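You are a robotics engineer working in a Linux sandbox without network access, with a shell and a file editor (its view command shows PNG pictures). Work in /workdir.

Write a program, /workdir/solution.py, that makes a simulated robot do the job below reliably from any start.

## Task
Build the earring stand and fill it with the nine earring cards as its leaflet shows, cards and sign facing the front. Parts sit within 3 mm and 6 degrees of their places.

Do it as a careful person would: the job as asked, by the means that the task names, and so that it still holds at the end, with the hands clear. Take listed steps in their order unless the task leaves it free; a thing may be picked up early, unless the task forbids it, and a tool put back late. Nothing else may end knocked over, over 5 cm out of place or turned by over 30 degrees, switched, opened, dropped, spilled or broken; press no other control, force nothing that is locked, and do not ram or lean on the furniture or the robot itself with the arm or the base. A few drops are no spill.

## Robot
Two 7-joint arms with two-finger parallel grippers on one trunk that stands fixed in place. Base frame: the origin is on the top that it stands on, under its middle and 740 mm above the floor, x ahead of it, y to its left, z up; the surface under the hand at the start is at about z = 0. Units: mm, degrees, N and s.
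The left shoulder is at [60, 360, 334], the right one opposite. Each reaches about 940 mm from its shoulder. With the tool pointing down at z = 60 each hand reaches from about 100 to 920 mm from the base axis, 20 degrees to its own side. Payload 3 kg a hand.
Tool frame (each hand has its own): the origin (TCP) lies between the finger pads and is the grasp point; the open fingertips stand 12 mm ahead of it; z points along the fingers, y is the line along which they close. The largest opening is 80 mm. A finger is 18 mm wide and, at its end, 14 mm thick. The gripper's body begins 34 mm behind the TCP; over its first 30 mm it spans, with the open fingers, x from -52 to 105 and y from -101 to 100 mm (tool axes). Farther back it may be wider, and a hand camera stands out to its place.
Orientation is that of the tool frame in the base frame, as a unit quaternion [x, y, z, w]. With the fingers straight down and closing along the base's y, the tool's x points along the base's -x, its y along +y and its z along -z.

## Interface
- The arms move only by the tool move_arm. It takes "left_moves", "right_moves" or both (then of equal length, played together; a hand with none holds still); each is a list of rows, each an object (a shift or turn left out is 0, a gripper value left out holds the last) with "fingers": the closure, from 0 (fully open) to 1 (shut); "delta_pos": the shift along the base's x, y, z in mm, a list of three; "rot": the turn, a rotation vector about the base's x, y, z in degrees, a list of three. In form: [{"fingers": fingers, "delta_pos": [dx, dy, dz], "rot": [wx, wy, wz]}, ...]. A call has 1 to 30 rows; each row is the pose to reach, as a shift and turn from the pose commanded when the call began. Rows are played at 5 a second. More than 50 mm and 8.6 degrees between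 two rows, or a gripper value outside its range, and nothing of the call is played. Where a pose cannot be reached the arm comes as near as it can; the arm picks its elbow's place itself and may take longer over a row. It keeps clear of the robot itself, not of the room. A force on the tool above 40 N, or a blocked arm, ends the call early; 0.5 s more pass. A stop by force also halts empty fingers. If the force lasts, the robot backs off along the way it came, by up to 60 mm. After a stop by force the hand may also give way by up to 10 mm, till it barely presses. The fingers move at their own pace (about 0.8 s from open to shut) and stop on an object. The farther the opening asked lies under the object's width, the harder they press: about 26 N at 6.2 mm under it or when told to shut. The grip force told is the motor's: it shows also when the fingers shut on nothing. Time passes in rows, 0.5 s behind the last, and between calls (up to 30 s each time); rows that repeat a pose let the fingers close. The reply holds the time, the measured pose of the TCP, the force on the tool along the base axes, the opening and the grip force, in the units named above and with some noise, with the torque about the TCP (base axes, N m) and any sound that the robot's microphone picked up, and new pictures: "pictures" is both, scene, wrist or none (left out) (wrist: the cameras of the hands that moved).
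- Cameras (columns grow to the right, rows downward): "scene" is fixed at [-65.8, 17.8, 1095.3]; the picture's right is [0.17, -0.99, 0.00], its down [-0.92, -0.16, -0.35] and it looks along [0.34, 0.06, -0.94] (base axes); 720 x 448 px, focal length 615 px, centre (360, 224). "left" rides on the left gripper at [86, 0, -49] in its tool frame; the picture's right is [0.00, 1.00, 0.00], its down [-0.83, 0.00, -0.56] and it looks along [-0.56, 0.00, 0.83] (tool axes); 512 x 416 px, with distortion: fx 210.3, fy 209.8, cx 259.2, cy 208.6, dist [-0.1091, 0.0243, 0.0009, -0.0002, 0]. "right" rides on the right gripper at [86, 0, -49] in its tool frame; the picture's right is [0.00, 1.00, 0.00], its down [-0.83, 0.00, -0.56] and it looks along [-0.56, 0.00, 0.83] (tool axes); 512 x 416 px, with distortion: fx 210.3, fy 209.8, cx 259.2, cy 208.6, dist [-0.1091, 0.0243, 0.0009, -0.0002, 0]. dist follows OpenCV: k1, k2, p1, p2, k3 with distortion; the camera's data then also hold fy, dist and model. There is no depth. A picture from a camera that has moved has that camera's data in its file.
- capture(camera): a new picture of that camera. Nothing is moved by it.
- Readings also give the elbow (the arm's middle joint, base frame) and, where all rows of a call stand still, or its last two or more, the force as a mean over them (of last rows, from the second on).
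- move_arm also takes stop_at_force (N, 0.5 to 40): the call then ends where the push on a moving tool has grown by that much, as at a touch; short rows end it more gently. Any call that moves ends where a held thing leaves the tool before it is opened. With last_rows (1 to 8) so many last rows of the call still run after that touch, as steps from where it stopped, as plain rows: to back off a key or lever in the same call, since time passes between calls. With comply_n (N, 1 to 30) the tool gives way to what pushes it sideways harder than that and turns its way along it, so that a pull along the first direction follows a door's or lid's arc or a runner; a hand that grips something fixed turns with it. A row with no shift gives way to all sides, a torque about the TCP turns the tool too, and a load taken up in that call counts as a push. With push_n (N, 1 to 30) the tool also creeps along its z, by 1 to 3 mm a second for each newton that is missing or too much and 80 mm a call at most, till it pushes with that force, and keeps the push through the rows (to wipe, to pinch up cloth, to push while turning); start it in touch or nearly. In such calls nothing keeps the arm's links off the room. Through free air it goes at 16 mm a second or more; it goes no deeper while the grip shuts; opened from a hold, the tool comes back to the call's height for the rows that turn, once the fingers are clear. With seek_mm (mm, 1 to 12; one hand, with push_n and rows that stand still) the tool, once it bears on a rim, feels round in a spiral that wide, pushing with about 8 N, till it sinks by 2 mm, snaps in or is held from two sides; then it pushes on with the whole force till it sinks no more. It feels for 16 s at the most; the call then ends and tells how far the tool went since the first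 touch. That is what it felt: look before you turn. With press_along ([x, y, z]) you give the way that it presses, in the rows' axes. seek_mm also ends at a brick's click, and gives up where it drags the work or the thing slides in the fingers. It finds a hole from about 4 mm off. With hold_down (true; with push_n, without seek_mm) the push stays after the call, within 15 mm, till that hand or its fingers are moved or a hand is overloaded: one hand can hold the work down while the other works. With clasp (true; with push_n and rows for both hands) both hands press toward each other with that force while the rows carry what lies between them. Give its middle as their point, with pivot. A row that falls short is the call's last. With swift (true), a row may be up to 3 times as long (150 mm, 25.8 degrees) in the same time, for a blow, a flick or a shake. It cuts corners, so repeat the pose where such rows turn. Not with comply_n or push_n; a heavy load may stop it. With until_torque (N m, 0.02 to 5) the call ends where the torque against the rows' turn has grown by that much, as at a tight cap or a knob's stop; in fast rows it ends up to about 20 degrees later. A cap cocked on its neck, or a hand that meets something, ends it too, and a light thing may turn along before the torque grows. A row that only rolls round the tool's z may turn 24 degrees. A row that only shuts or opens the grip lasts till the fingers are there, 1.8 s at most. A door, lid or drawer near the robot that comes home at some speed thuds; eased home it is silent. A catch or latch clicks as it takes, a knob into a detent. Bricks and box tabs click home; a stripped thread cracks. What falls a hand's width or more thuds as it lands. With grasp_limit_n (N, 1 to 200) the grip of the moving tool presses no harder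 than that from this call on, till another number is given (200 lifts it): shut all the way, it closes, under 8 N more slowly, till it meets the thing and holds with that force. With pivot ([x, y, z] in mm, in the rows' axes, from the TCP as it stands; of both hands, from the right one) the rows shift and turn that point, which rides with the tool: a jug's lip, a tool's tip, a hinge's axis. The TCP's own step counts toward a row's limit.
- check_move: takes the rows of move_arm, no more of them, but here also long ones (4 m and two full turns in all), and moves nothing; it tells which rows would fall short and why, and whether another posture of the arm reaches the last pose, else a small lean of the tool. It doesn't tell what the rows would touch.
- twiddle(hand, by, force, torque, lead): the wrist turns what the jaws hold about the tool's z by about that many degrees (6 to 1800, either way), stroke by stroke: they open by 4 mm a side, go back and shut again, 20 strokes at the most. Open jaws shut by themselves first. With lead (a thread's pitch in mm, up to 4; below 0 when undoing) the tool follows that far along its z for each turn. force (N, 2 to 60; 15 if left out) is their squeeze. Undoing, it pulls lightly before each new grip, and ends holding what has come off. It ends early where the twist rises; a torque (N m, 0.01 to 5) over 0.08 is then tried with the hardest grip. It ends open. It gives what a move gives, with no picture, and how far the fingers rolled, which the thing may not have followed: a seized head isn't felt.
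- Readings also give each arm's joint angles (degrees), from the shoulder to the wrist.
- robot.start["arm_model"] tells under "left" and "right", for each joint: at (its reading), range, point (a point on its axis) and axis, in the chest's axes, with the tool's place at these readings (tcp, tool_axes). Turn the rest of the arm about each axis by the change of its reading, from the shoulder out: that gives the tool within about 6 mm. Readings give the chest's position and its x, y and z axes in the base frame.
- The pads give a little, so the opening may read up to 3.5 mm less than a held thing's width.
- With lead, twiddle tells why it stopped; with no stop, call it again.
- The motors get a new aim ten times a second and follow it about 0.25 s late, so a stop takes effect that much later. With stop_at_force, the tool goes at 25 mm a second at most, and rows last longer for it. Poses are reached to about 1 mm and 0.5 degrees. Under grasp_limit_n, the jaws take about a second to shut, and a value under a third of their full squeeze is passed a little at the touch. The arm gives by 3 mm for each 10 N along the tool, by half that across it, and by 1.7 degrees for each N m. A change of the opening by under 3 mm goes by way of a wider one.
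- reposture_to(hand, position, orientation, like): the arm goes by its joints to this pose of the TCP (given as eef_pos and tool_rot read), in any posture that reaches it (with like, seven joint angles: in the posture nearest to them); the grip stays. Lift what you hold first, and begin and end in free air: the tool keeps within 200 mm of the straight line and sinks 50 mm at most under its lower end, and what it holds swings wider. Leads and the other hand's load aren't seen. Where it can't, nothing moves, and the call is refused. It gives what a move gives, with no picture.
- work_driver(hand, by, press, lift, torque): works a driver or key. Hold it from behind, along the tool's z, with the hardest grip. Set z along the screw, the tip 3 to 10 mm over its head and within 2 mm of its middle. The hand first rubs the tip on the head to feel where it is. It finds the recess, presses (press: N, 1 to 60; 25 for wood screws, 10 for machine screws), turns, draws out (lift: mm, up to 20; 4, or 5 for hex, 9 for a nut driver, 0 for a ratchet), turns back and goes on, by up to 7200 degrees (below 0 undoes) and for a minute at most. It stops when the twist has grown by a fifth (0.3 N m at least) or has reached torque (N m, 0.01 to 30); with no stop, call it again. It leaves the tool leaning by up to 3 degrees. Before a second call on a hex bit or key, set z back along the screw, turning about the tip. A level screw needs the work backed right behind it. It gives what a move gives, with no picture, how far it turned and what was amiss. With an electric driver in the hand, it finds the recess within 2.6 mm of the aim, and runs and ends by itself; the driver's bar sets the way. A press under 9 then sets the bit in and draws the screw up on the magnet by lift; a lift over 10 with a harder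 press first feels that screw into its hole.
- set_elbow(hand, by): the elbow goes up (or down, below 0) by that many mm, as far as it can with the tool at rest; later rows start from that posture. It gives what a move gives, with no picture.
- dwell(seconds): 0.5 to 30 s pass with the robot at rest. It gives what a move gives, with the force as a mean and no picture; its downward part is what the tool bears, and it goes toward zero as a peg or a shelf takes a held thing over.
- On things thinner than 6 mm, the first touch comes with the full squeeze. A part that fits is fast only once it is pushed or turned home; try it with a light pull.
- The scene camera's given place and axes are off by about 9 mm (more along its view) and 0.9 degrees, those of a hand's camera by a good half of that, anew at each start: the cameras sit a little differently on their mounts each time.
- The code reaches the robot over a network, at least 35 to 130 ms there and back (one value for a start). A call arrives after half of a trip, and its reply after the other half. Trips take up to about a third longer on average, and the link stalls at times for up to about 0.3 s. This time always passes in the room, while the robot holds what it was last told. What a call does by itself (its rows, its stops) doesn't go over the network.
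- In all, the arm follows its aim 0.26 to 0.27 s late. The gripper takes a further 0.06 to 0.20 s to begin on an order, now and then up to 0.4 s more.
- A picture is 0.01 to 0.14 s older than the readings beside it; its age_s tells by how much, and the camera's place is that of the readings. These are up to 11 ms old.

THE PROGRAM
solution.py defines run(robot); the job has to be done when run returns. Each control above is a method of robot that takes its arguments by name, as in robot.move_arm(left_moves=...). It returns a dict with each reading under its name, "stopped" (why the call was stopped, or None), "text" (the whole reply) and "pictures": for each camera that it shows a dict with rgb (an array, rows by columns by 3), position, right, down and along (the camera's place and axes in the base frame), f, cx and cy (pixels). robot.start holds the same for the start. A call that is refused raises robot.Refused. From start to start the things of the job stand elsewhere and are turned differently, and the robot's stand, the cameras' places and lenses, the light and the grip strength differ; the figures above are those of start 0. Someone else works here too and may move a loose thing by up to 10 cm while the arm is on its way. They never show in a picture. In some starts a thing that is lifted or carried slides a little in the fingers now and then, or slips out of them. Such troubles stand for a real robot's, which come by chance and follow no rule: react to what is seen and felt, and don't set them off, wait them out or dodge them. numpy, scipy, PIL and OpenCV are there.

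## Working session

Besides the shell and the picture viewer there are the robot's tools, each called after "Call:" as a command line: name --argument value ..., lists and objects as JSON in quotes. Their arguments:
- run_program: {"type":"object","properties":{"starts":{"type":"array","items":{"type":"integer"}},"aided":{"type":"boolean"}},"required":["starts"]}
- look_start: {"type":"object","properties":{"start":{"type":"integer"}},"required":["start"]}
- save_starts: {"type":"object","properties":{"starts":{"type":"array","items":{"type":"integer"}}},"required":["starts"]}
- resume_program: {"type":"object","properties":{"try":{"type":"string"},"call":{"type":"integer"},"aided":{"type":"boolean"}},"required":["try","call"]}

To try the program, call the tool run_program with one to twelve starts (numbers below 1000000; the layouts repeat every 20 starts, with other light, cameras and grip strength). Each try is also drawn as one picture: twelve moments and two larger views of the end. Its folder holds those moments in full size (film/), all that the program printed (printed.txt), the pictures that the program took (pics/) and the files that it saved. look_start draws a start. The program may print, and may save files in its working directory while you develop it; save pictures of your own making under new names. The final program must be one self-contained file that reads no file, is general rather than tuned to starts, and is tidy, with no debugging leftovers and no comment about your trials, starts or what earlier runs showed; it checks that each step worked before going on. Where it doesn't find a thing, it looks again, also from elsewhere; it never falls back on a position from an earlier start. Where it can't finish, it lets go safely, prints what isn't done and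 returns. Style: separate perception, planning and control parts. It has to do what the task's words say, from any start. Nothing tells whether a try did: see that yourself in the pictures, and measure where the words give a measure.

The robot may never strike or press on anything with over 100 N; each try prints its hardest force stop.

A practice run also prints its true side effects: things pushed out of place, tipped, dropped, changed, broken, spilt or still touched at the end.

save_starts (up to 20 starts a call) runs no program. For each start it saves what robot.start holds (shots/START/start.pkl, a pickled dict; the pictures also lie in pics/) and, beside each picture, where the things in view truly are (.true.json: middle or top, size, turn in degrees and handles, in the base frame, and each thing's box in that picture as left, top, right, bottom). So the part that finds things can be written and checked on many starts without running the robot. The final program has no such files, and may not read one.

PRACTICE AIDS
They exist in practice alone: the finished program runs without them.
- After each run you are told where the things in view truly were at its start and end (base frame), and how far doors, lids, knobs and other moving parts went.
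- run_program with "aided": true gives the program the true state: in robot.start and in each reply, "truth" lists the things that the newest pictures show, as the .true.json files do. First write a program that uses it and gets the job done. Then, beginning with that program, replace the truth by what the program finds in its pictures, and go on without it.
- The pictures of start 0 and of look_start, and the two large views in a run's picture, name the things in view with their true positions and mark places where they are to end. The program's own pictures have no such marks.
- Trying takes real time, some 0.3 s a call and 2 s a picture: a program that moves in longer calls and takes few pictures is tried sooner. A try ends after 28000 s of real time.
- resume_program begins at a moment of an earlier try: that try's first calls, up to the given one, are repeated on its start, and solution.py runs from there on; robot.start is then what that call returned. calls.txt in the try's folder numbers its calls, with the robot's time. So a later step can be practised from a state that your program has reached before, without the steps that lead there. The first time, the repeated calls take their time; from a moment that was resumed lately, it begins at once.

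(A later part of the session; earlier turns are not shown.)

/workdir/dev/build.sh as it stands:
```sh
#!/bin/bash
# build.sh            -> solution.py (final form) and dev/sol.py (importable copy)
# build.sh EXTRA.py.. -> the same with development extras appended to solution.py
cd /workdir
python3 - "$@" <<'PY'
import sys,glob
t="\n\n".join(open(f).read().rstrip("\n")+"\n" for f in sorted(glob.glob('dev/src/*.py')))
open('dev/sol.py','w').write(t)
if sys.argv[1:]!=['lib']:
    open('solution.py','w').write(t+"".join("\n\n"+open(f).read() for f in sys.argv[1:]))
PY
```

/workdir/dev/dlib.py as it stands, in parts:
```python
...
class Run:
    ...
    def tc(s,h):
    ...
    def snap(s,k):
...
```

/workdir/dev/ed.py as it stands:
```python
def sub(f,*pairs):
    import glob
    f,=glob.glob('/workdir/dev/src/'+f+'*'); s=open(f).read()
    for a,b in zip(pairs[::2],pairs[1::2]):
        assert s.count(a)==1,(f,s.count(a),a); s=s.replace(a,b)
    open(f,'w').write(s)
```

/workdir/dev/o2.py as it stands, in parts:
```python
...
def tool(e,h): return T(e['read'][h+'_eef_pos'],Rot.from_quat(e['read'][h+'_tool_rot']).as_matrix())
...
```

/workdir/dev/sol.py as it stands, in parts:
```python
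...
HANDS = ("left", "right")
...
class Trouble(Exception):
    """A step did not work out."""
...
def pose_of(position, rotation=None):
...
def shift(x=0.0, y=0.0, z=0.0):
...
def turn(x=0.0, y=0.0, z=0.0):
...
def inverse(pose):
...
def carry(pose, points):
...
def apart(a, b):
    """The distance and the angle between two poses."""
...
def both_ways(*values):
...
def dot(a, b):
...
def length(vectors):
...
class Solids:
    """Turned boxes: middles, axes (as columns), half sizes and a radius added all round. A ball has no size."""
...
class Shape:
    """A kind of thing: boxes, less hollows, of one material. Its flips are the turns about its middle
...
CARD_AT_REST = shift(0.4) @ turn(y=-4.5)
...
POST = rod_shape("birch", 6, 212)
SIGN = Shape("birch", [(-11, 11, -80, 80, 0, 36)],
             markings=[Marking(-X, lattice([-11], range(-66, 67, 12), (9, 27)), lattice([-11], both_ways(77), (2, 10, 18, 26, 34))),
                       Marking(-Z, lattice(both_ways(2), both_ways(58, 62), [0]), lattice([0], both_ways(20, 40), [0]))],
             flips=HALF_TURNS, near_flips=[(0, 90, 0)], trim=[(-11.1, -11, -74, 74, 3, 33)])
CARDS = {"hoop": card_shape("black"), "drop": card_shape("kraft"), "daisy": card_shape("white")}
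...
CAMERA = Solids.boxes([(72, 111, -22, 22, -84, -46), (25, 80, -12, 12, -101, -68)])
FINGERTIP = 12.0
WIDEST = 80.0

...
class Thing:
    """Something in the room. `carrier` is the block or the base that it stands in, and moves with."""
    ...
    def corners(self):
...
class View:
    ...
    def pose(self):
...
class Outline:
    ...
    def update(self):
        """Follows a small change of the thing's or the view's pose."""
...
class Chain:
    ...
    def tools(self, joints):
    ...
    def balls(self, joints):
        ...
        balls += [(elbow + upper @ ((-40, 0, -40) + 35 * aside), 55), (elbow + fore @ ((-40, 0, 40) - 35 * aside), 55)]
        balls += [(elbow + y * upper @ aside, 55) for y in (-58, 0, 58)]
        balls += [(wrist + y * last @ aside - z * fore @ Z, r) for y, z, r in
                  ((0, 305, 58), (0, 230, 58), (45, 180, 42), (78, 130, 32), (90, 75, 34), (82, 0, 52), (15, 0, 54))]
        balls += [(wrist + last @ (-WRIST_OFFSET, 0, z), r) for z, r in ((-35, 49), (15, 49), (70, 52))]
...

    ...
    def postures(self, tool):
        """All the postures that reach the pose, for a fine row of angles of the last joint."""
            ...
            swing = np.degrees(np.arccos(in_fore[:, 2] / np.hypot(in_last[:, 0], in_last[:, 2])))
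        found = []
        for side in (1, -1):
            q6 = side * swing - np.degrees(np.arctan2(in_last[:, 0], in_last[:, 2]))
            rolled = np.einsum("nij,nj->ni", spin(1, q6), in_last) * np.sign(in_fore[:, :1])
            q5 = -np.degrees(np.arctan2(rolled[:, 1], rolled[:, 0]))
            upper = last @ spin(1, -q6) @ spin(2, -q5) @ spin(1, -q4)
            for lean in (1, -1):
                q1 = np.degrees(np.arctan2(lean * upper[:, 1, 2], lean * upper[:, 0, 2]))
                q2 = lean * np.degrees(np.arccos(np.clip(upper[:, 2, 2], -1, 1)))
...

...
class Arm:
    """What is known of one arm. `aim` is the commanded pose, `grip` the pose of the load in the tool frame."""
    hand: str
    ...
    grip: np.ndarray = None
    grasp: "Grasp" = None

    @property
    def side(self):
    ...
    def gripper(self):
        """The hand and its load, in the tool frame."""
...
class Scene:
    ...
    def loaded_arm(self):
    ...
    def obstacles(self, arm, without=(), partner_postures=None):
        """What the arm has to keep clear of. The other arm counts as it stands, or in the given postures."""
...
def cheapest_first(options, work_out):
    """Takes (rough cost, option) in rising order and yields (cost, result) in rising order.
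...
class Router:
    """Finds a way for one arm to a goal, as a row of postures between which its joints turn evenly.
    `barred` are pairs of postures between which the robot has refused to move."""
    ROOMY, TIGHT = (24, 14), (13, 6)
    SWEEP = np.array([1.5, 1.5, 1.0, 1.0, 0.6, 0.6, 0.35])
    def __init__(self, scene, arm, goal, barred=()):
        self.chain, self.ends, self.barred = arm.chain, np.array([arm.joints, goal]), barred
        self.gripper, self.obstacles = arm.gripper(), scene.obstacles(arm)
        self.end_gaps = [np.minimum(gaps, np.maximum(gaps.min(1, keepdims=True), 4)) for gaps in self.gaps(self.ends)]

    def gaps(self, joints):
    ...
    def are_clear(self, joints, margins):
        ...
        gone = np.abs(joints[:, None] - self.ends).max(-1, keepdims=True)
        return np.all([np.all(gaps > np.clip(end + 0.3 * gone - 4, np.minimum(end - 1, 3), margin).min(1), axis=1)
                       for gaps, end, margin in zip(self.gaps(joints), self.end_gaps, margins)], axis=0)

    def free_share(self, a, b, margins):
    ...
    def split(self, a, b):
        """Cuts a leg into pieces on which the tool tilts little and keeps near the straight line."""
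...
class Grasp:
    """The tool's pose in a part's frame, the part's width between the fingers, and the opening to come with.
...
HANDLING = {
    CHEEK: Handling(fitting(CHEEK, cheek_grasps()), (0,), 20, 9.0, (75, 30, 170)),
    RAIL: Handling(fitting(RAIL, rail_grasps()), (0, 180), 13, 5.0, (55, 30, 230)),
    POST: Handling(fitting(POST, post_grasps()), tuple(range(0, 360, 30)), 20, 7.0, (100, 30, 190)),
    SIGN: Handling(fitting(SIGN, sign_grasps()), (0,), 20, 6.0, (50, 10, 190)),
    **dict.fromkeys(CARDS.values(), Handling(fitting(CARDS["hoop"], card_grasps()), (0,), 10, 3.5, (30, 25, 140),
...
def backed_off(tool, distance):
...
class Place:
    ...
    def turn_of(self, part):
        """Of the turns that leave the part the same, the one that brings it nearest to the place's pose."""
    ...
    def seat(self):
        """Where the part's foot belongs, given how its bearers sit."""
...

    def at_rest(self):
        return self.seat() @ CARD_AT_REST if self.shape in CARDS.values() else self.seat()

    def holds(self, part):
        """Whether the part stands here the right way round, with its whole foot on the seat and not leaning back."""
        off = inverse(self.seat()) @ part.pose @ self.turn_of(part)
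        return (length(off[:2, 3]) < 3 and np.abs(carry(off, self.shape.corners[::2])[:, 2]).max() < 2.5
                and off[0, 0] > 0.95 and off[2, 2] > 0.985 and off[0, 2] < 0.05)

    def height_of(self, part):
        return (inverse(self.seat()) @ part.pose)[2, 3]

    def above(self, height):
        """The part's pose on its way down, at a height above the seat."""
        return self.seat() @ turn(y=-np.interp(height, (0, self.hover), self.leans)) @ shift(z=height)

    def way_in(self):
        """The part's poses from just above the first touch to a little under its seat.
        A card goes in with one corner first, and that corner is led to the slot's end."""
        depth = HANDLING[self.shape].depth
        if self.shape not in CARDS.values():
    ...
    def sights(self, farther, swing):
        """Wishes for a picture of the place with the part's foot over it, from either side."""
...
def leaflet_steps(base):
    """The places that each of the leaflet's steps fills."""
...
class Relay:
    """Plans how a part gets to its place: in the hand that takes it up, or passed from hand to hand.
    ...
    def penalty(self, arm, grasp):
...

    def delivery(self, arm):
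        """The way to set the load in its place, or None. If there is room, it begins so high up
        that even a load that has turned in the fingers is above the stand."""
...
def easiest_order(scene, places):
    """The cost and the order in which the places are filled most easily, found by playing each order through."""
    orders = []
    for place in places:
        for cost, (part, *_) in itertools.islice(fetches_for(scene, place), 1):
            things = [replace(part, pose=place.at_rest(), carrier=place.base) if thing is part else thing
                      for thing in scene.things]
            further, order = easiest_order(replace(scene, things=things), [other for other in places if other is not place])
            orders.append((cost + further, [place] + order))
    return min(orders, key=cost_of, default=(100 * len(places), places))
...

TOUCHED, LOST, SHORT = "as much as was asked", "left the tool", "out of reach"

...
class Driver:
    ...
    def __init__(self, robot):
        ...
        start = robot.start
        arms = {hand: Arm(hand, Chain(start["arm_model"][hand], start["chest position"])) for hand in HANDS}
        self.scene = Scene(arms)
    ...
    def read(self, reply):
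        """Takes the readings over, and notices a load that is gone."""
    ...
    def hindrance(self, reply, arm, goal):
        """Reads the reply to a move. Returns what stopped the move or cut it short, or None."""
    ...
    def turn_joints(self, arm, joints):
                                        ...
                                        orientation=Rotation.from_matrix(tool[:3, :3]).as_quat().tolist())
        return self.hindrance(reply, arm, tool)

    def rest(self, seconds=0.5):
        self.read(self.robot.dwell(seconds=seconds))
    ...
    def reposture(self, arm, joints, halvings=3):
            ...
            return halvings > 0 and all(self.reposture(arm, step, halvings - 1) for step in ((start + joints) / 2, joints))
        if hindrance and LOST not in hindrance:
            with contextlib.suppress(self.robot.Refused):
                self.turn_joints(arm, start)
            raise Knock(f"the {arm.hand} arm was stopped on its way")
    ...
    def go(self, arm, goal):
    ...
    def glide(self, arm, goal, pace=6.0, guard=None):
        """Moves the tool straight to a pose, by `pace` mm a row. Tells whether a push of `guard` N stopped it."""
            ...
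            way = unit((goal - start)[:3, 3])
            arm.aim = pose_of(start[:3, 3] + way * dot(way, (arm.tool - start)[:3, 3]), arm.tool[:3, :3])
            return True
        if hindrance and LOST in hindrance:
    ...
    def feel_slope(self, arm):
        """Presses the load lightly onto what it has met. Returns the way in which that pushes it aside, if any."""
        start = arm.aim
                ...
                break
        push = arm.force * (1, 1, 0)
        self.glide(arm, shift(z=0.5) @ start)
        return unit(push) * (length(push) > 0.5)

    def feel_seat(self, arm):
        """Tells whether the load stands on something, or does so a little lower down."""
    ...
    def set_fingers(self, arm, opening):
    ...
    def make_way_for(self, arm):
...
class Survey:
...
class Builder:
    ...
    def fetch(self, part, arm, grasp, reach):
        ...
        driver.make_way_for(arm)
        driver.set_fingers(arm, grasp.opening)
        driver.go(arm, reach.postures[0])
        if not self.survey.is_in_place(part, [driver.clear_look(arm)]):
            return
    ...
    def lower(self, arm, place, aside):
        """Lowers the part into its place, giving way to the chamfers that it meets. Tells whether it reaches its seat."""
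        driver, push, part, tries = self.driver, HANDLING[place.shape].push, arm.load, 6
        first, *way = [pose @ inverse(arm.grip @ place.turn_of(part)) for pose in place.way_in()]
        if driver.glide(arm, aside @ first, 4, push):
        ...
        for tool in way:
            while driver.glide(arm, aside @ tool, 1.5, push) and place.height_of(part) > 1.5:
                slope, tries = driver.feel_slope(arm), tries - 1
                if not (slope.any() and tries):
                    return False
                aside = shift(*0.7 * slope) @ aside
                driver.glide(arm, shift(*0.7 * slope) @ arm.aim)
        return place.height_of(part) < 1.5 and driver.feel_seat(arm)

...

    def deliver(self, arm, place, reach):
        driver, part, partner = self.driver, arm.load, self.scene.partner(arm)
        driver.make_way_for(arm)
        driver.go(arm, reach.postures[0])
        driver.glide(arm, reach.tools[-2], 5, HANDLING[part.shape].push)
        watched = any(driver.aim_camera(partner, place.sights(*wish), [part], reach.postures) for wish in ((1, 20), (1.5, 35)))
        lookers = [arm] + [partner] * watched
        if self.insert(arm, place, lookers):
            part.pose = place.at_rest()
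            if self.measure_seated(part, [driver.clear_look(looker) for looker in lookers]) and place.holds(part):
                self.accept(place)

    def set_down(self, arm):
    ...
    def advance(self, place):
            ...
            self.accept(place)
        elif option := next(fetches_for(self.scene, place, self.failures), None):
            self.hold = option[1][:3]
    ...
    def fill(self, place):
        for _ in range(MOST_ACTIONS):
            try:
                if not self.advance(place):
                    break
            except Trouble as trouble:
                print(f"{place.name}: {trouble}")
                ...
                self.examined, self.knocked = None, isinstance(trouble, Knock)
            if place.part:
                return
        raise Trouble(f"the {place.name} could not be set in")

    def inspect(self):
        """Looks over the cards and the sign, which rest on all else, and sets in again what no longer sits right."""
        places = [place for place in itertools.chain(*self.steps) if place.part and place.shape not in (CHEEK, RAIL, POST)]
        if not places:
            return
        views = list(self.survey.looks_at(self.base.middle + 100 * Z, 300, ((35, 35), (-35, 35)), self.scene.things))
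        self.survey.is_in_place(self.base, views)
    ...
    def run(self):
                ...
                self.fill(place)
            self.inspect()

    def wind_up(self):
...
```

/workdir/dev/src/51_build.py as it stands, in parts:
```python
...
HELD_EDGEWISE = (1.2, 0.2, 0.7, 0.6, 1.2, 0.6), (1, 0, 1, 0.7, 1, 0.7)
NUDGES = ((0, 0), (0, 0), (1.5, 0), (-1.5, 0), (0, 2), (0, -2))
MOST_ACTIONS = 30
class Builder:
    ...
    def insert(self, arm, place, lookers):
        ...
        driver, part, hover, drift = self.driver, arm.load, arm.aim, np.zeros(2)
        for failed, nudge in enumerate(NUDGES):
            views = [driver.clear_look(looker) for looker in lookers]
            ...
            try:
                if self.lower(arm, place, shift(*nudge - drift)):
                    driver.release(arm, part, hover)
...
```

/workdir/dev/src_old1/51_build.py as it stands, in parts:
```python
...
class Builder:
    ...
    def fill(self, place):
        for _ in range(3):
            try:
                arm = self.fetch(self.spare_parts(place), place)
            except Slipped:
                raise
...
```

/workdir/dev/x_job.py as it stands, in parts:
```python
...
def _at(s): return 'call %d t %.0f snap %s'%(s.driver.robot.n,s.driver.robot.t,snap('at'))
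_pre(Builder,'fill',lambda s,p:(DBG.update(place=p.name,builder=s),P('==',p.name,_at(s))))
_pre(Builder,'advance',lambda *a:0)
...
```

```bash
cd /workdir && cp -r dev/src dev/src_032 && dev/py - <<'E'
from ed import sub
sub('30','''        balls += [(elbow + y * upper @ aside, 55) for y in (-58, 0, 58)]
''','''        balls += [(elbow + y * upper @ aside, 55) for y in (-58, 0, 58)]
        balls += [(wrist - last @ (12 * aside), 52), (wrist - last @ ((44, 0, 8) + 4 * aside), 55)]
''')
sub('33','''    def at_rest(self):
        return self.seat() @ CARD_AT_REST if self.shape in CARDS.values() else self.seat()

    def holds(self, part):
        """Whether the part stands here the right way round, with its whole foot on the seat and not leaning back."""
        off = inverse(self.seat()) @ part.pose @ self.turn_of(part)
        return (length(off[:2, 3]) < 3 and np.abs(carry(off, self.shape.corners[::2])[:, 2]).max() < 2.5
                and off[0, 0] > 0.95 and off[2, 2] > 0.985 and off[0, 2] < 0.05)
''','''    def at_rest(self):
        """How the part is to stand in the end: a card leans forward, and the sign has its posts upright."""
        if self.shape is SIGN:
            return self.base.pose @ self.local
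        return self.seat() @ CARD_AT_REST if self.shape in CARDS.values() else self.seat()

    def offset_of(self, part):
        return inverse(pose_of(self.at_rest()[:3, 3], self.base.pose[:3, :3])) @ part.pose @ self.turn_of(part)

    def has(self, part):
        """Whether the part stands here the right way round and all the way down. It may lean to the front or back."""
        off = self.offset_of(part)
        return (part.shape is self.shape and np.all(np.abs(off[:2, 3]) < (9, 3)) and off[0, 0] > 0.95 and off[2, 2] > 0.985
                and np.abs(carry(off, self.shape.corners[::2])[:, 2]).max() < 2.5)

    def holds(self, part):
        """Whether the part stands here as it should."""
        off = self.offset_of(part)
        return self.has(part) and abs(off[0, 3]) < 2.4 and off[0, 2] < 0.05
''')
sub('34','''    def delivery(self, arm):
        """The way to set the load''','''    def straightening(self):
        """(Arm, grasp, opening, reach) for shutting the fingers on the part, which leans in its place; or None."""
        place = self.place
        poses = [shift(*(place.at_rest() - place.seat())[:2, 3]) @ place.above(height) for height in (place.hover, 0)]

        def work_out(hold):
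            way = [pose @ hold[1].pose for pose in poses]
            opening = 2 * np.abs(carry(inverse(way[1]), self.part.corners)[:, 1]).max() + 7
            reach = self.reachers[hold[0]].reach(way, opening)
            return reach and (reach.cost, (*hold, opening, reach))

        holds = [(grasp.cost + self.penalty(arm, grasp), (arm, grasp)) for arm in self.reachers
                 for grasp in HANDLING[place.shape].grasps if abs(grasp.pose[0, 1]) > 0.9 and not grasp.rock]
        return next(cheapest_first(sorted(holds, key=cost_of), work_out), (0, None))[1]

    def delivery(self, arm):
        """The way to set the load''')
sub('31','''    `barred` are pairs of postures between which the robot has refused to move."""''',
'''    `barred` are pairs of postures between which the robot has refused to move.
    It keeps away from the postures in which the arm has met something."""''',
'''        self.gripper, self.obstacles = arm.gripper(), scene.obstacles(arm)
''','''        self.gripper, self.obstacles = arm.gripper(), scene.obstacles(arm)
        self.shunned = np.reshape([joints for joints in arm.knocks if np.abs(joints - arm.joints).max() > 8], (-1, 1, 7))
''',
'''        return np.all([np.all(gaps > np.clip(end + 0.3 * gone - 4, np.minimum(end - 1, 3), margin).min(1), axis=1)
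                       for gaps, end, margin in zip(self.gaps(joints), self.end_gaps, margins)], axis=0)
''','''        clear = [np.all(gaps > np.clip(end + 0.3 * gone - 4, np.minimum(end - 1, 3), margin).min(1), axis=1)
                 for gaps, end, margin in zip(self.gaps(joints), self.end_gaps, margins)]
        return np.all([*clear, *np.abs(joints - self.shunned).max(-1) > 8], axis=0)
''')
sub('30','''`aim` is the commanded pose, `grip` the pose of the load in the tool frame."""''','''`aim` is the commanded pose, `grip` the pose of the load in the tool frame;
    `knocks` are the postures in which it has met something on its way."""''',
'''    grasp: "Grasp" = None
''','''    grasp: "Grasp" = None
    knocks: list = field(default_factory=list)
''')
sub('40','''TOUCHED, LOST, SHORT = "as much as was asked", "left the tool", "out of reach"''','''TOUCHED, LOST, SHORT, LEANT = "as much as was asked", "left the tool", "out of reach", "leant on something"''',
'''        return self.hindrance(reply, arm, tool)

    def rest''','''        return self.hindrance(reply, arm, tool) or (LEANT if LEANT in reply["text"] else None)

    def rest''',
'''        if hindrance and LOST not in hindrance:
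''','''        if hindrance and LOST not in hindrance:
            arm.knocks.append(arm.joints)
''',
'''            arm.aim = pose_of(start[:3, 3] + way * dot(way, (arm.tool - start)[:3, 3]), arm.tool[:3, :3])
            return True''','''            on_line = pose_of(start[:3, 3] + way * dot(way, (arm.tool - start)[:3, 3]), arm.tool[:3, :3])
            arm.aim = on_line if apart(on_line, arm.tool)[0] < 2 else arm.tool
            return True''',
'''Returns the way in which that pushes it aside, if any."""''','''Returns the way in which that pushes it aside:
        zero if it stands on a flat, None if it has come free."""''',
'''        push = arm.force * (1, 1, 0)
        self.glide(arm, shift(z=0.5) @ start)
''','''        push = arm.force * (1, 1, 0)
        if arm.force[2] < 0.8:
            return None
        self.glide(arm, shift(z=0.5) @ start)
''')
sub('51','''        driver.set_fingers(arm, grasp.opening)
        driver.go(arm, reach.postures[0])
        if not''','''        driver.set_fingers(arm, min(arm.opening, grasp.opening))
        driver.go(arm, reach.postures[0])
        if not''',
'''arm.load, 6
''','''arm.load, 4
''',
'''            while driver.glide(arm, aside @ tool, 1.5, push) and place.height_of(part) > 1.5:
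                slope, tries = driver.feel_slope(arm), tries - 1
                if not (slope.any() and tries):
                    return False
                aside = shift(*0.7 * slope) @ aside
                driver.glide(arm, shift(*0.7 * slope) @ arm.aim)
''','''            while driver.glide(arm, aside @ tool, 1.5, push) and min((arm.tool - tool)[2, 3], place.height_of(part)) > 1.5:
                slope, tries = driver.feel_slope(arm), tries - 1
                strayed = length((arm.tool - aside @ tool)[:2, 3]) > 4
                if strayed or not tries or slope is not None and not slope.any():
                    return False
                if slope is not None:
                    aside = shift(*0.7 * slope) @ aside
                    driver.glide(arm, shift(*0.7 * slope) @ arm.aim)
''',
'''    def deliver(self, arm, place, reach):
        driver, part, partner = self.driver, arm.load, self.scene.partner(arm)
        driver.make_way_for(arm)
        driver.go(arm, reach.postures[0])
        driver.glide(arm, reach.tools[-2], 5, HANDLING[part.shape].push)
        watched = any(driver.aim_camera(partner, place.sights(*wish), [part], reach.postures) for wish in ((1, 20), (1.5, 35)))
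        lookers = [arm] + [partner] * watched
        if self.insert(arm, place, lookers):
            part.pose = place.at_rest()
            if self.measure_seated(part, [driver.clear_look(looker) for looker in lookers]) and place.holds(part):
                self.accept(place)
''','''    def check(self, place, views, widenings=WIDER):
        """Looks for the touched part in its place."""
        self.touched.pose = place.at_rest()
        if self.measure_seated(self.touched, views, widenings) and place.has(self.touched):
            self.accept(place)

    def approach(self, arm, place, reach):
        """Brings the hand over the place and the other hand's camera beside it. Returns the arms that see the place."""
        driver, partner = self.driver, self.scene.partner(arm)
        driver.make_way_for(arm)
        driver.go(arm, reach.postures[0])
        driver.glide(arm, reach.tools[-2], 5, HANDLING[place.shape].push)
        wishes = (place.sights(*wish) for wish in ((1, 20), (1.5, 35)))
        return [arm] + [partner] * any(driver.aim_camera(partner, sights, [self.touched], reach.postures) for sights in wishes)

    def deliver(self, arm, place, reach):
        lookers = self.approach(arm, place, reach)
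        if self.insert(arm, place, lookers):
            self.check(place, [self.driver.clear_look(looker) for looker in lookers])

    def straighten(self, place, part, arm, grasp, opening, reach):
        """Shuts the fingers on a part that leans in its place, which sets it right, and lets go again."""
        driver, self.touched = self.driver, part
        self.failures.append((part, arm, grasp))
        driver.set_fingers(arm, min(arm.opening, opening))
        lookers = self.approach(arm, place, reach)
        if not self.survey.is_in_place(self.base, [driver.clear_look(looker) for looker in lookers]):
            return
        driver.set_fingers(arm, opening)
        try:
            if driver.glide(arm, reach.tools[1], 2, guard=3):
                raise Trouble(f"the fingers met something over the {part.name}")
            driver.set_fingers(arm, 0)
            driver.set_fingers(arm, opening)
        finally:
            driver.glide(arm, reach.tools[0], 4)
        self.check(place, [driver.clear_look(looker) for looker in lookers])

    def leaning_in(self, place):
        return next(filter(place.has, self.scene.things), None)
''',
'''        elif option := next(fetches_for''','''        elif ((part := self.leaning_in(place)) and len((relay := Relay(self.scene, part, place, self.failures)).failed) < 4
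              and (straightening := relay.straightening())):
            self.straighten(place, part, *straightening)
        elif option := next(fetches_for''',
'''        for _ in range(MOST_ACTIONS):
            try:
                if not self.advance(place):
                    break
''','''        """Works at the place until it is filled. A part that is in it and can't be made to lean otherwise is left so."""
        for _ in range(MOST_ACTIONS):
            try:
                if place.part or not self.advance(place):
                    break
''',
'''            if place.part:
                return
        raise Trouble(f"the {place.name} could not be set in")
''','''        place.part = place.part or not self.touched and self.leaning_in(place)
        if not place.part:
            raise Trouble(f"the {place.name} could not be set in")
        place.part.carrier = self.base
''',
'''and sets in again what no longer sits right."""''','''and sets right what no longer sits well.
        Tells whether all was well."""''',
'''        if not places:
            return
''','''        if not places:
            return True
''',
'''        for place in places:
            place.part.pose = place.at_rest()
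            if not (self.measure_seated(place.part, views, (0, 1, 3)) and place.holds(place.part)):
                self.touched, place.part.carrier, place.part = place.part, None, None
                self.fill(place)
''','''        found = []
        for place in places:
            self.touched, place.part.carrier, place.part = place.part, None, None
            self.check(place, views, (0, 1, 3))
            found.append(place.part)
            self.fill(place)
        return all(found)
''',
'''            self.inspect()
''','''            for _ in range(3):
                if self.inspect():
                    break
''')
E
cat dev/src/21_fit.py
```

```text
class Outline:
    """The points of a thing's edges that a view shows. On a rim the thing ends; `out` points away from it."""

    def __init__(self, thing, view, things):
        edges, eye = thing.shape.edges, carry(inverse(thing.pose), view.pose[:3, 3])
        rays, distances = unit(eye - edges.point), length(eye - edges.point)
        facing = dot(edges.normals, rays[:, None])
        breadths = np.abs(facing) * edges.widths
        rim = (facing.max(1) > 0) & (facing.min(1) <= 0)
        crease = ((facing.min(1) > 0) & (dot(edges.normals[:, 0], edges.normals[:, 1]) < 0.5)
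                  & (breadths.min(1) * view.picture["f"] > 3 * distances))
        keep = np.flatnonzero((rim | crease) & (distances > 40))
        keep = keep[~thing.shape.core.hide(eye, edges.point[keep] + 0.05 * edges.normals[keep].sum(1))]
        cover = solids_of(other for other in things if other is not thing).grown(1.5)
        keep = keep[view.shows(carry(thing.pose, edges.point[keep]), cover)]
        out = unit(np.cross(edges.along[keep], rays[keep]))
        out *= np.where(dot(out, edges.normals[keep].sum(1)) < 0, -1, 1)[:, None]
        self.thing, self.view = thing, view
        self.rim, self.breadth = rim[keep], breadths[keep].sum(1)
        self.local = edges.point[keep], edges.along[keep], out
        self.update()

    def update(self):
        """Follows a small change of the thing's or the view's pose."""
        point, along, out = self.local
        rotation = self.thing.pose[:3, :3]
        self.point, self.out = carry(self.thing.pose, point), out @ rotation.T
        self.pixel, ahead, outside = self.view.pixels(self.point + 0.1 * np.array([0 * out, along @ rotation.T, self.out]))
        self.tangent = unit(ahead - self.pixel)
        across = outside - self.pixel
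        across -= self.tangent * dot(across, self.tangent)[:, None]
        self.normal, self.scale = unit(across), np.maximum(length(across) / 0.1, 0.05)

    def measure(self, reach):
        """Looks up to `reach` pixels to both sides for the picture's edge: its place and how much it counts."""
        steps = np.arange(-reach - 1.5, reach + 1.6, 0.5)
        lines = self.pixel[:, None] + self.normal[:, None] * steps[:, None]
        strips = lines[:, None] + np.array([-1.0, 0, 1])[:, None, None] * self.tangent[:, None, None]
        profile = self.view.colours(strips, cv2.INTER_CUBIC).mean(1)
        slope = length((profile[:, 3:] - profile[:, :-3]) @ TO_TONE.T * (1.7, 1.5, 1.5))
        steps = steps[2:-3] + 0.25
        before, here, after = slope[:, :-2], slope[:, 1:-1], slope[:, 2:]
        peaks = np.sqrt(here) * (here >= before) * (here > after) * np.exp(-0.5 * (steps / reach) ** 2)
        own = likeness(self.view.tones_of(profile[self.rim]), self.thing.shape.material)
        peaks[self.rim] *= 1 + 0.7 * (own[:, :-5] - own[:, 5:])
        best = np.arange(len(peaks)), peaks.argmax(1)
        bend = np.maximum(2 * here[best] - before[best] - after[best], 1e-3)
        offset = steps[best[1]] + np.clip(0.25 * (after[best] - before[best]) / bend, -0.25, 0.25)
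        self.found = self.pixel + self.normal * offset[:, None]
        self.worth = (peaks[best] > 0) * np.clip((here[best] - 4) / 12, 0, 1)

    def misses(self):
        return dot(self.found - self.pixel, self.normal)

    def slopes(self, frame):
        """How many pixels each point goes outward for a mm or a degree of motion in the frame."""
        push = self.out * self.scale[:, None]
        return np.c_[push @ frame[:3, :3], np.radians(np.cross(self.point - frame[:3, 3], push) @ frame[:3, :3])]


class Freedom:
    """Things that may shift and turn together, in the axes of a frame and by about the given spread.
    `loose` tells in which of these six ways they may also have gone much farther."""

    def __init__(self, things, frame, spread, loose=1):
        self.things, self.frame, self.spread, self.loose = things, frame, np.maximum(spread, 1e-3), np.array(loose)
        self.origins = [inverse(frame) @ thing.pose for thing in things]
        self.six = np.zeros(6)
        self.covariance = np.diag(self.spread ** 2)

    def set(self, six):
        self.six = six
        for thing, origin in zip(self.things, self.origins):
            thing.pose = self.frame @ motion(six) @ origin

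    def doubt(self):
        """The standard deviation of the worst known corner."""
        arms = np.concatenate([carry(origin, t.shape.corners) for t, origin in zip(self.things, self.origins)])
        slopes = [np.c_[np.eye(3), np.radians(np.cross(np.eye(3), arm).T)] for arm in arms]
        return np.sqrt(max(np.trace(slope @ self.covariance @ slope.T) for slope in slopes))


def search(freedom, views, things, random, trials=450):
    """Moves the free things to where their rims part their own colour from another one, trying many poses."""
    best = freedom.six[None]
    for narrowing, pixels in ((1.2, 12.0), (0.5, 8.0), (0.25, 5.0), (0.12, 3.5), (0.06, 2.5)):
        noise = random.normal(0, freedom.spread, (trials, 6))
        single = np.eye(6)[random.choice(6, trials // 3, p=freedom.spread / freedom.spread.sum())]
        noise *= np.r_[np.zeros((len(best), 6)), 1.2 * single, np.full((trials, 6), narrowing)][:trials]
        sixes = np.resize(best, (trials, 6)) + noise
        turns = freedom.frame[:3, :3] @ Rotation.from_rotvec(sixes[:, 3:], degrees=True).as_matrix()
        shifts = carry(freedom.frame, sixes[:, :3])
        to_frame = inverse(freedom.frame @ motion(freedom.six))
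        outlines = [Outline(thing, view, things) for thing in freedom.things for view in views]
        stride = sum(line.rim.sum() for line in outlines) // 160 + 1
        scores = [np.zeros((trials, 1))]
        for line in outlines:
            rim = np.flatnonzero(line.rim)[::stride]
            far = random.uniform(1.2, pixels, len(rim)) / line.scale[rim]
            offsets = np.array([-np.minimum(far, line.breadth[rim] / 2), far])
            probes = carry(to_frame, line.point[rim] + offsets[..., None] * line.out[rim]).reshape(-1, 3)
            tones = line.view.tones((probes @ turns.transpose(0, 2, 1) + shifts[:, None]).astype(np.float32))
            inside, outside = np.split(tones, 2, axis=1)
            own = likeness(inside, line.thing.shape.material)
            scores.append((0.15 + 0.85 * own) * (0.25 + 0.75 * contrast(inside, outside)))
        score = np.concatenate(scores, axis=1).mean(1) - 0.002 * np.sum((sixes / freedom.spread) ** 2, axis=1)
        best = sixes[np.argsort(-score)[:6]]
        freedom.set(best[0])


VIEW_SPREAD = np.array([0.4, 0.4, 0.4, 0.08, 0.08, 0.08])
MOUNT_SPREAD = np.array([6.0, 6.0, 6.0, 0.5, 0.5, 0.5])


def refine(freedoms, views, things, anchors=(), reaches=(3.0, 2.0, 1.5), mounts=()):
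    """Fits the free things, the views' slack and the given mounts to the edges in the pictures.
    The anchors stay where they are and so tie the views down."""
    owners = {thing: k for k, freedom in enumerate(freedoms) for thing in freedom.things}
    spreads = np.concatenate([f.spread for f in freedoms] + [VIEW_SPREAD] * len(views) + [MOUNT_SPREAD] * len(mounts))
    for reach in reaches:
        outlines = [Outline(thing, view, things) for thing in (*owners, *anchors) for view in views]
        outlines = [line for line in outlines if len(line.point)]
        for line in outlines:
            line.measure(reach)
        for tolerance in (reach / 2, reach / 3, reach / 4):
            state = np.concatenate([f.six for f in freedoms] + [six_of(view.slack) for view in views]
                                   + [six_of(inverse(GIVEN_MOUNT) @ mount) for mount in mounts])
            matrix, vector = np.diag(spreads ** -2), -state / spreads ** 2
            for line in outlines:
                line.update()
                camera = -line.slopes(line.view.pose)
                blocks = {len(freedoms) + views.index(line.view): camera}
                blocks.update({len(freedoms) + len(views) + k: camera
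                               for k, mount in enumerate(mounts) if mount is line.view.mount})
                if line.thing in owners:
                    freedom = freedoms[owners[line.thing]]
                    blocks[owners[line.thing]] = line.slopes(freedom.frame @ shift(*freedom.six[:3]))
                columns = (6 * np.array(list(blocks))[:, None] + np.arange(6)).ravel()
                slopes, misses = np.hstack(list(blocks.values())), line.misses()
                weighted = slopes.T * line.worth / (1 + (misses / tolerance) ** 2)
                matrix[np.ix_(columns, columns)] += weighted @ slopes
                vector[columns] += weighted @ misses
            covariance = np.linalg.inv(matrix)
            steps = iter((covariance @ vector).reshape(-1, 6))
            for k, freedom in enumerate(freedoms):
                freedom.set(freedom.six + next(steps))
                freedom.covariance = covariance[6 * k:6 * k + 6, 6 * k:6 * k + 6]
            for view in views:
                view.slack = view.slack @ motion(next(steps))
            for mount in mounts:
                mount[:] = mount @ motion(next(steps))


def agreement(subjects, views, things):
    """From 0 to 1: how well the pictures bear out the subjects' edges and colours.
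    A few points prove little, and neither does the colour of what shows only as a thin strip."""
    edges, colours, weights = [np.zeros(5 * max(len(views) - 1, 1))], [0.5], [1.0]
    for thing, view in itertools.product(subjects, views):
        shape, line = thing.shape, Outline(thing, view, things)
        line.measure(2.0)
        inside = line.point - line.out * np.minimum(2.5 / line.scale, line.breadth / 2)[:, None]
        own = np.minimum(0.4 + 2 * likeness(view.tones(inside), shape.material), 1)
        edges.append((own * np.minimum(2 * line.worth, 1) * np.clip(2 - np.abs(line.misses()), 0, 1))[line.rim])
        cover = Solids.join([solids_of(other for other in things if other is not thing), shape.trim.at(thing.pose)])
        inner = carry(thing.pose, shape.inner)
        pixels = view.pixels(inner[view.shows(inner, cover)])
        if len(pixels) > 3:
            colours.append(likeness(view.tones_of(view.colours(pixels)), shape.material).mean())
            weights.append(len(pixels) * min(np.linalg.eigvalsh(np.cov(pixels.T))[0] / 20 + 0.05, 1))
    return min(np.concatenate(edges).mean(), 1.3 * np.average(colours, weights=weights))


def marking_evidence(thing, pose, views, things):
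    """Above 0 if the pictures show the thing's markings where that pose has them, below 0 if they show none there."""
    cover, evidence = solids_of(other for other in things if other is not thing), 0.0
    for marking, view in itertools.product(thing.shape.markings, views):
        points, plain = carry(pose, marking.points), carry(pose, marking.plain)
        ray = view.pose[:3, 3] - points.mean(0)
        weight = (dot(unit(ray), pose[:3, :3] @ marking.normal) - 0.2) * 200 / length(ray) / len(points)
        marked, plain = (view.tones(group[view.shows(group, cover)]) for group in (points, plain))
        if weight > 0 and len(plain):
            own = np.average(plain, axis=0, weights=likeness(plain, thing.shape.material) + 1e-3)
            evidence += weight * np.sum(contrast(marked, own) - 0.45)
    return evidence


def settle_flip(thing, views, things, margin=0.0, upright=False):
    """Flips the thing if its markings speak for that by more than the margin. Returns how clear the case is."""
    poses = [thing.pose] + [thing.pose @ flip for flip in thing.shape.flips if flip[2, 2] > 0.5 or not upright]
    evidence = [marking_evidence(thing, pose, views, things) + margin * (pose is thing.pose) for pose in poses]
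    thing.pose = poses[np.argmax(evidence)]
    return np.diff(sorted([-np.inf, *evidence]))[-1]


FOUND, CERTAIN = 0.55, 0.82


def locate(freedom, views, things, anchors=(), widenings=(1, 1, 1)):
    """Finds the free things near where they are thought to be, and returns the agreement. Each attempt searches
    in the spread times a widening, or not at all if that is 0. Things that aren't found stay where they were."""
    spread, slacks, results = freedom.spread, [view.slack for view in views], []
    for attempt, widening in enumerate(widenings):
        freedom.spread = spread * np.maximum(widening * freedom.loose, 1)
        if widening:
            search(freedom, views, things, np.random.default_rng(attempt))
        refine([freedom], views, things, anchors)
        agreed = agreement(freedom.things, views, things)
        results.append((agreed - 0.03 * np.log2(1 + widening), agreed, freedom.six, freedom.covariance,
                        [view.slack for view in views]))
        freedom.set(np.zeros(6))
        for view, slack in zip(views, slacks):
            view.slack = slack
        if agreed > CERTAIN:
            break
    _, agreed, six, freedom.covariance, slacks = max(results, key=lambda result: result[0])
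    freedom.spread = spread
    if agreed > FOUND:
        freedom.set(six)
        for view, slack in zip(views, slacks):
            view.slack = slack
    return agreed
```

```bash
cd /workdir && dev/py - <<'E'
from ed import sub
sub('40','''        return self.hindrance(reply, arm, tool) or (LEANT if LEANT in reply["text"] else None)
''','''        if hindrance := self.hindrance(reply, arm, tool):
            return hindrance
        return LEANT if has_leant(arm, reply) and has_leant(arm, self.robot.dwell(seconds=0.5)) else None
''','''class Driver:''','''def has_leant(arm, reply):
    return any(arm.hand in line and LEANT in line for line in reply["text"].splitlines())


class Driver:''')
sub('51','''        found = []
        for place''','''        hold = self.hold
        for place''','''            found.append(place.part)
''','','''        return all(found)
''','''        return self.hold is hold
''','Tells whether all was well.','Tells whether nothing had to be touched.',
'''        driver, self.touched = self.driver, part
        self.failures.append((part, arm, grasp))
''','''        driver, self.touched, self.hold = self.driver, part, (part, arm, grasp)
        self.failures.append(self.hold)
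''')
E
cat > dev/mkres.py <<'E'
# mkres.py RUN:SNAP ... -> dev/x_res.py : restores the scene of the snapshot whose joints match robot.start
from dlib import *
import base64,zlib
S=[]
for a in sys.argv[1:]:
    n,k=a.split(':'); r=Run(n); S.append(dict(e=r.d['snaps'][int(k)],start={k:r.d['start'][k] for k in('arm_model','chest position')},tc={h:r.tc(h) for h in HANDS},js=[c['after'] for c in r.d['calls'] if 'after' in c and abs(c['snap']-int(k))<2]))
open('/workdir/dev/x_res.py','w').write('import base64,zlib\n_S=pickle.loads(zlib.decompress(base64.b64decode(%r)))\n'%base64.b64encode(zlib.compress(pickle.dumps(S)))+'''
def restore(robot):
    s=min(_S,key=lambda s:min(sum(np.abs(np.subtract(j[h],robot.start[h+'_joint angles'])).sum() for h in HANDS) for j in s['js'])); e=s['e']
    robot.start={**s['start'],**robot.start,'pictures':s['tc']}; globals()['table_colour_in']=lambda c:c
    d=Driver(robot); b=Builder(d); sc=d.scene
    sh=lambda k:Shape('white',[k]) if isinstance(k,tuple) else CARDS[k] if k in CARDS else globals()[k]
    sc.things=[Thing(n,sh(k),p.copy()) for n,k,p in e['things']]; sc.fixtures=Solids(**e['fixtures']); g=lambda i:None if i is None else sc.things[i]
    for t,c in zip(sc.things,e['carriers']): t.carrier=g(c)
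    for h,a in e['arms'].items(): vars(sc.arms[h]).update(mount=a['mount'],grip=a['grip'],load=g(a['load']),grasp=a['grasp'] and Grasp(**a['grasp']))
    b.base=sc.things[0]; b.steps=leaflet_steps(b.base); places=list(itertools.chain(*b.steps))
    for p,i in zip(places,e['parts']): p.part=g(i)
    DBG.update(scene=sc,builder=b,place=e['place']); d.rest()
    if a:=sc.loaded_arm(): b.touched=a.load
    return b,next(p for p in places if p.name==e['place'])
''')
E
grep -n "inspect call\|== sign\|DELIVER" runs/032_start68/dbg.txt | tail -5 | cut -c1-120; grep "inspect call" runs/032_start6[0125]/dbg.txt | paste -s | sed 's/runs.032_start//g; s/.dbg.txt:== inspect//g'
dev/build.sh lib; dev/py - <<'E'
from dlib import *
for n,k in(('32_61',54),('32_62',47),('32_65',40),('32_65',45),('32_68',70)):
    r=Run(n); sc,places,p=r.snap(k); part=next(filter(p.has,sc.things),None); t=time.time(); s=Relay(sc,part,p).straightening()
    print(n,p.name,p.holds(part),s and (s[0].hand,s[1].pose[:3,3],s[1].pose[:3,2],round(s[2]),round(s[3].cost,1)),round(time.time()-t,1))
# every card leaning back, at the end and before the posts
for n in('32_60','32_62','32_64','27_51','27_54'):
  r=Run(n)
  for without in((),(SIGN,),(SIGN,POST)):
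    sc,places,_=r.snap(-1); out=[]; sc.things=[t for t in sc.things if t.shape not in without]
    for p in places[5:14]:
        old=p.part.pose; p.part.pose=p.seat()@turn(y=6.5); s=Relay(sc,p.part,p).straightening(); p.part.pose=old; out.append(s and round(float(s[3].cost),1))
    print(n,len(without),out)
E
```

```text
482:== inspect call 1069 t 1739 snap 62
518:== sign call 1126 t 1825 snap 66
524: DELIVER right 3 cost 0.2 [44. -6. 1. 137. 0. 50. -45.] call 1136 t 1848 snap 68
549: DELIVER right 3 cost 0.0 [42. -6. 3. 137. 0. 50. -45.] call 1203 t 1954 snap 72
563:== inspect call 1225 t 1987 snap 73
60 call 167 t 256 snap 6	60 call 301 t 464 snap 16	60 call 447 t 707 snap 26	60 call 588 t 970 snap 38	60 call 753 t 1228 snap 49	60 call 890 t 1446 snap 56	60 call 942 t 1530 snap 60	61 call 223 t 334 snap 11	61 call 351 t 544 snap 21	61 call 482 t 752 snap 31	61 call 643 t 1010 snap 41	61 call 816 t 1283 snap 51	62 call 325 t 501 snap 12	62 call 449 t 703 snap 22	62 call 565 t 906 snap 33	62 call 748 t 1193 snap 44	62 call 1103 t 1741 snap 65	62 call 1197 t 1906 snap 72	62 call 1250 t 1986 snap 76	65 call 179 t 267 snap 7	65 call 334 t 516 snap 17	65 call 458 t 710 snap 27	65 call 628 t 995 snap 37	65 call 964 t 1519 snap 57	65 call 1102 t 1746 snap 66	65 call 1161 t 1839 snap 70Traceback (most recent call last):
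  File "<stdin>", line 1, in <module>
  File "/workdir/dev/dlib.py", line 4, in <module>
    import sol
  File "/workdir/dev/sol.py", line 1188
    return np.all([*clear, *np.abs(joints - self.shunned).max(-1) > 8], axis=0)
                                                                  ^
SyntaxError: invalid syntax
```

```bash
cd /workdir && dev/py - <<'E'
from ed import sub
sub('31','*np.abs(joints - self.shunned).max(-1) > 8]','*(np.abs(joints - self.shunned).max(-1) > 8)]')
E
dev/build.sh lib; cat > dev/t25.py <<'E'
from dlib import *
for n,k in(('32_61',54),('32_62',47),('32_65',40),('32_65',45),('32_68',70)):
    r=Run(n); sc,places,p=r.snap(k); part=next(filter(p.has,sc.things),None); t=time.time(); s=Relay(sc,part,p).straightening()
    print(n,p.name,p.holds(part),s and (s[0].hand,s[1].pose[:3,3],s[1].pose[:3,2],round(s[2]),round(s[3].cost,1)),round(time.time()-t,1))
# every card leaning back, at the end and before the posts
for n in('32_60','32_62','32_64','27_51','27_54'):
  r=Run(n)
  for without in((),(SIGN,),(SIGN,POST)):
    sc,places,_=r.snap(-1); out=[]; sc.things=[t for t in sc.things if t.shape not in without]
    for p in places[5:14]:
        old=p.part.pose; p.part.pose=p.seat()@turn(y=6.5); s=Relay(sc,p.part,p).straightening(); p.part.pose=old; out.append(s and round(float(s[3].cost),1))
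    print(n,len(without),out)
E
dev/py dev/t25.py
```

```text
32_61 middle card on the bottom rail False ('left', array([ 0.,  0., 62.]), array([ 0.,  0., -1.]), 39, np.float64(2.4)) 0.5
32_62 left card on the top rail False ('left', array([ 0.,  0., 62.]), array([ 0.,  0., -1.]), 26, np.float64(0.9)) 0.0
32_65 middle card on the top rail False ('left', array([ 0.,  0., 62.]), array([ 0.,  0., -1.]), 25, np.float64(0.1)) 0.0
32_65 right card on the top rail False ('left', array([ 0.,  0., 62.]), array([ 0.,  0., -1.]), 27, np.float64(0.1)) 0.0
32_68 sign False ('left', array([ 0.,  0., 27.]), array([ 0.,  0., -1.]), 46, np.float64(0.3)) 0.0
32_60 0 [None, None, None, 3.7, None, 0.4, 2.6, 2.7, 2.7]
32_60 1 [None, 0.3, 1.4, 3.7, None, 0.4, 2.6, 2.7, 2.7]
32_60 2 [0.3, 0.3, 0.4, 3.7, None, 0.4, 2.6, 2.7, 2.7]
32_62 0 [None, None, None, 0.5, None, 0.6, 0.9, None, 2.8]
32_62 1 [None, 0.7, 1.5, 0.5, None, 0.6, 0.9, None, 2.8]
32_62 2 [1.1, 0.6, 0.4, 0.5, None, 0.6, 0.9, None, 2.8]
32_64 0 [None, None, None, 0.7, None, 1.6, 2.6, 2.5, 2.4]
32_64 1 [1.6, 0.3, None, 0.7, None, 1.6, 2.6, 2.5, 2.4]
32_64 2 [0.4, 0.3, 0.3, 0.7, None, 1.6, 2.6, 2.5, 2.4]
27_51 0 [None, None, None, 4.2, None, 0.5, 3.5, 2.8, 1.1]
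27_51 1 [4.1, 0.3, None, 4.2, None, 0.5, 3.5, 2.8, 1.1]
27_51 2 [0.3, 0.3, 0.3, 4.2, None, 0.5, 3.5, 2.8, 1.1]
27_54 0 [None, None, None, 0.7, None, 0.5, 1.4, 3.0, 3.0]
27_54 1 [None, 0.5, 1.1, 0.7, None, 0.5, 1.4, 3.0, 3.0]
27_54 2 [0.5, 0.4, 0.3, 0.7, None, 0.5, 1.4, 3.0, 3.0]
```

```bash
cd /workdir && dev/py - <<'E'
from ed import sub
import re
s=open('/workdir/dev/src/34_transfers.py').read(); a=s.index('    def straightening(self)'); b=s.index('    def delivery(self, arm):\n        """The way to set the load')
sub('34',s[a:b],'''    def nudge(self):
        """(Arm, reach) for pushing the top of the part, which leans in its place, to where it belongs; or None.
        The shut fingers come down beside it and push with their flank."""
        shape, rest = self.part.shape, self.place.at_rest()
        off = carry(inverse(rest) @ self.part.pose, shape.high * Z)[0]
        side = np.sign(off)

        def work_out(option):
            arm, pushed = option
            beside = shift(*(off + 5 * side) * self.place.base.pose[:3, 0]) @ pushed
            reach = self.reachers[arm].reach([backed_off(beside, 35), beside, pushed], 0)
            return reach and (reach.cost, (arm, reach))

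        options = [(abs(y) / 15 + lean / 15 + abs(tilt) / 15 + self.penalty(arm, None),
                    (arm, rest @ shift(side * shape.high[0], y, shape.high[2]) @ turn(y=-lean)
                     @ shift(side * FINGER_FLANK, 0, FINGERTIP - 8) @ turn(x=tilt) @ turn(z=yaw) @ turn(y=180)))
                   for arm, y, lean, tilt, yaw in
                   itertools.product(self.reachers, both_ways(0, 24), (0, 15, 30), both_ways(0, 20, 40), (0, 180))]
        return next(cheapest_first(sorted(options, key=cost_of), work_out), (0, None))[1]

''')
sub('10','FINGERTIP = 12.0\n','FINGERTIP, FINGER_FLANK = 12.0, 9.0\n')
s=open('/workdir/dev/src/51_build.py').read(); a=s.index('    def approach(self'); b=s.index('    def leaning_in')
sub('51',s[a:b],'''    def watch(self, arm, place, reach):
        """Brings the other hand's camera beside the place. Returns the arms that see it."""
        partner, wishes = self.scene.partner(arm), (place.sights(*wish) for wish in ((1, 20), (1.5, 35)))
        watched = any(self.driver.aim_camera(partner, sights, [self.touched], reach.postures) for sights in wishes)
        return [arm] + [partner] * watched

    def deliver(self, arm, place, reach):
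        driver = self.driver
        driver.make_way_for(arm)
        driver.go(arm, reach.postures[0])
        driver.glide(arm, reach.tools[-2], 5, HANDLING[place.shape].push)
        lookers = self.watch(arm, place, reach)
        if self.insert(arm, place, lookers):
            self.check(place, [driver.clear_look(looker) for looker in lookers])

    def straighten(self, place, part, arm, reach):
        """Nudges a part that leans the wrong way in its place."""
        driver, self.touched, self.hold = self.driver, part, (part, arm, None)
        self.failures.append(self.hold)
        driver.make_way_for(arm)
        driver.set_fingers(arm, 0)
        driver.go(arm, reach.postures[0])
        lookers = self.watch(arm, place, reach)
        if not self.survey.is_in_place(self.base, [driver.clear_look(looker) for looker in lookers]):
            return
        hover, beside, pushed = reach.tools
        driver.set_fingers(arm, 0)
        try:
            if driver.glide(arm, beside, 2, guard=3):
                raise Trouble(f"the fingers met something beside the {part.name}")
            driver.glide(arm, pushed, 0.8, guard=3)
            driver.glide(arm, beside, 3)
        finally:
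            driver.glide(arm, hover, 4)
        self.check(place, [driver.clear_look(looker) for looker in lookers])

''','''        elif ((part := self.leaning_in(place)) and len((relay := Relay(self.scene, part, place, self.failures)).failed) < 4
              and (straightening := relay.straightening())):
            self.straighten(place, part, *straightening)
''','''        elif (part := self.leaning_in(place)) and (nudge := Relay(self.scene, part, place, self.failures).nudge()):
            self.straighten(place, part, *nudge)
''','NUDGES = (','SHIFTS = (','for failed, nudge in enumerate(NUDGES)','for failed, aside in enumerate(SHIFTS)','shift(*nudge - drift)','shift(*aside - drift)')
sub('34','''        return next(cheapest_first(sorted(options, key=cost_of), work_out), (0, None))[1]
''','''        hopeful = sum(grasp is None for _, grasp in self.failed) < 3
        return next(cheapest_first(sorted(options * hopeful, key=cost_of), work_out), (0, None))[1]
''')
E
dev/build.sh lib; sed -i 's/straightening()/nudge()/; s/s\[1\].pose\[:3,3\],s\[1\].pose\[:3,2\],round(s\[2\])/[t[:3,3] for t in s[1].tools],s[1].tools[0][:3,2]/; s/s\[3\].cost/s[1].cost/g' dev/t25.py; dev/py dev/t25.py
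```

```text
32_61 middle card on the bottom rail False ('left', [array([292.78, -68.99, 159.44]), array([295.53, -68.98, 124.55]), array([278.39, -69.03, 124.55])], array([ 0.08,  0.  , -1.  ]), np.float64(0.7)) 0.0
32_62 left card on the top rail False ('left', [array([386.97, 489.76, 227.44]), array([389.72, 489.77, 192.55]), array([373.46, 489.7 , 192.55])], array([ 0.08,  0.  , -1.  ]), np.float64(0.9)) 0.0
32_65 middle card on the top rail False ('left', [array([386.63, -70.1 , 227.44]), array([389.38, -70.1 , 192.55]), array([373.12, -70.11, 192.55])], array([ 0.08,  0.  , -1.  ]), np.float64(0.3)) 0.0
32_65 right card on the top rail False ('left', [array([ 386.88, -129.02,  227.44]), array([ 389.62, -129.02,  192.55]), array([ 372.73, -129.04,  192.55])], array([ 0.08,  0.  , -1.  ]), np.float64(0.3)) 0.0
32_68 sign False ('left', [array([432.24, -18.84, 273.  ]), array([432.24, -18.84, 238.  ]), array([419.02, -18.8 , 238.  ])], array([ 0., -0., -1.]), np.float64(0.4)) 0.0
32_60 0 [None, None, None, 0.8, 0.9, 0.9, 0.9, 0.9, 1.3]
32_60 1 [1.4, 0.8, 1.4, 0.8, 0.7, 0.9, 0.9, 0.9, 1.1]
32_60 2 [0.4, 0.4, 0.5, 0.7, 0.7, 0.7, 0.9, 0.9, 0.9]
32_62 0 [None, None, None, 0.9, 2.6, 1.2, 0.6, 4.1, 3.4]
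32_62 1 [7.0, 2.3, 1.3, 0.7, 2.1, 1.0, 0.6, 3.7, 3.4]
32_62 2 [1.1, 2.0, 0.5, 0.7, 2.1, 1.6, 0.6, 3.7, 3.4]
32_64 0 [None, None, None, 1.2, 0.9, 0.8, 0.9, 0.9, 0.9]
32_64 1 [1.3, 0.8, 1.2, 2.6, 0.7, 0.8, 0.9, 0.9, 0.9]
32_64 2 [0.5, 0.5, 0.5, 0.7, 0.7, 0.7, 0.9, 0.9, 0.9]
27_51 0 [None, None, None, 0.9, 1.4, 1.0, 1.3, 1.6, 2.2]
27_51 1 [1.1, 0.8, 1.6, 0.9, 0.8, 0.9, 1.3, 1.6, 1.1]
27_51 2 [0.4, 0.5, 0.5, 0.8, 0.8, 0.8, 1.3, 1.6, 0.8]
27_54 0 [None, None, None, 1.0, 1.4, 0.9, 4.7, 1.9, 1.1]
27_54 1 [2.4, 1.6, 1.1, 4.3, 1.4, 0.8, 4.7, 1.9, 1.1]
27_54 2 [1.1, 1.3, 0.4, 3.1, 1.4, 0.7, 4.7, 1.9, 1.1]
```

```bash
cd /workdir && dev/py dev/mkres.py 32_61:51 32_68:69 32_60:60 && cat > dev/x_go.py <<'E'
def _go(robot):
    b,place=restore(robot)
    try:
        for step in b.steps:
            todo=[p for p in step if not p.part]
            for p in easiest_order(b.scene,todo)[1]: b.fill(p)
            if todo or place in step:
                for _ in range(3):
                    if b.inspect(): break
    except Trouble as e: print('Stopping',e)
    finally: b.wind_up()
run=debugged(_go)
E
cat >> dev/x_job.py <<'E'
_pre(Builder,'straighten',lambda s,p,t,a,r:P('NOTE straighten',p.name,a.hand,'cost %.1f'%r.cost,_at(s)))
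E
sed -i "s/^_pre(Builder,'fill',lambda s,p:(/_pre(Builder,'fill',lambda s,p:p.part or (/" dev/x_job.py
dev/build.sh dev/x_debug.py dev/x_job.py dev/x_res.py dev/x_go.py
```

```text
(no output)
```

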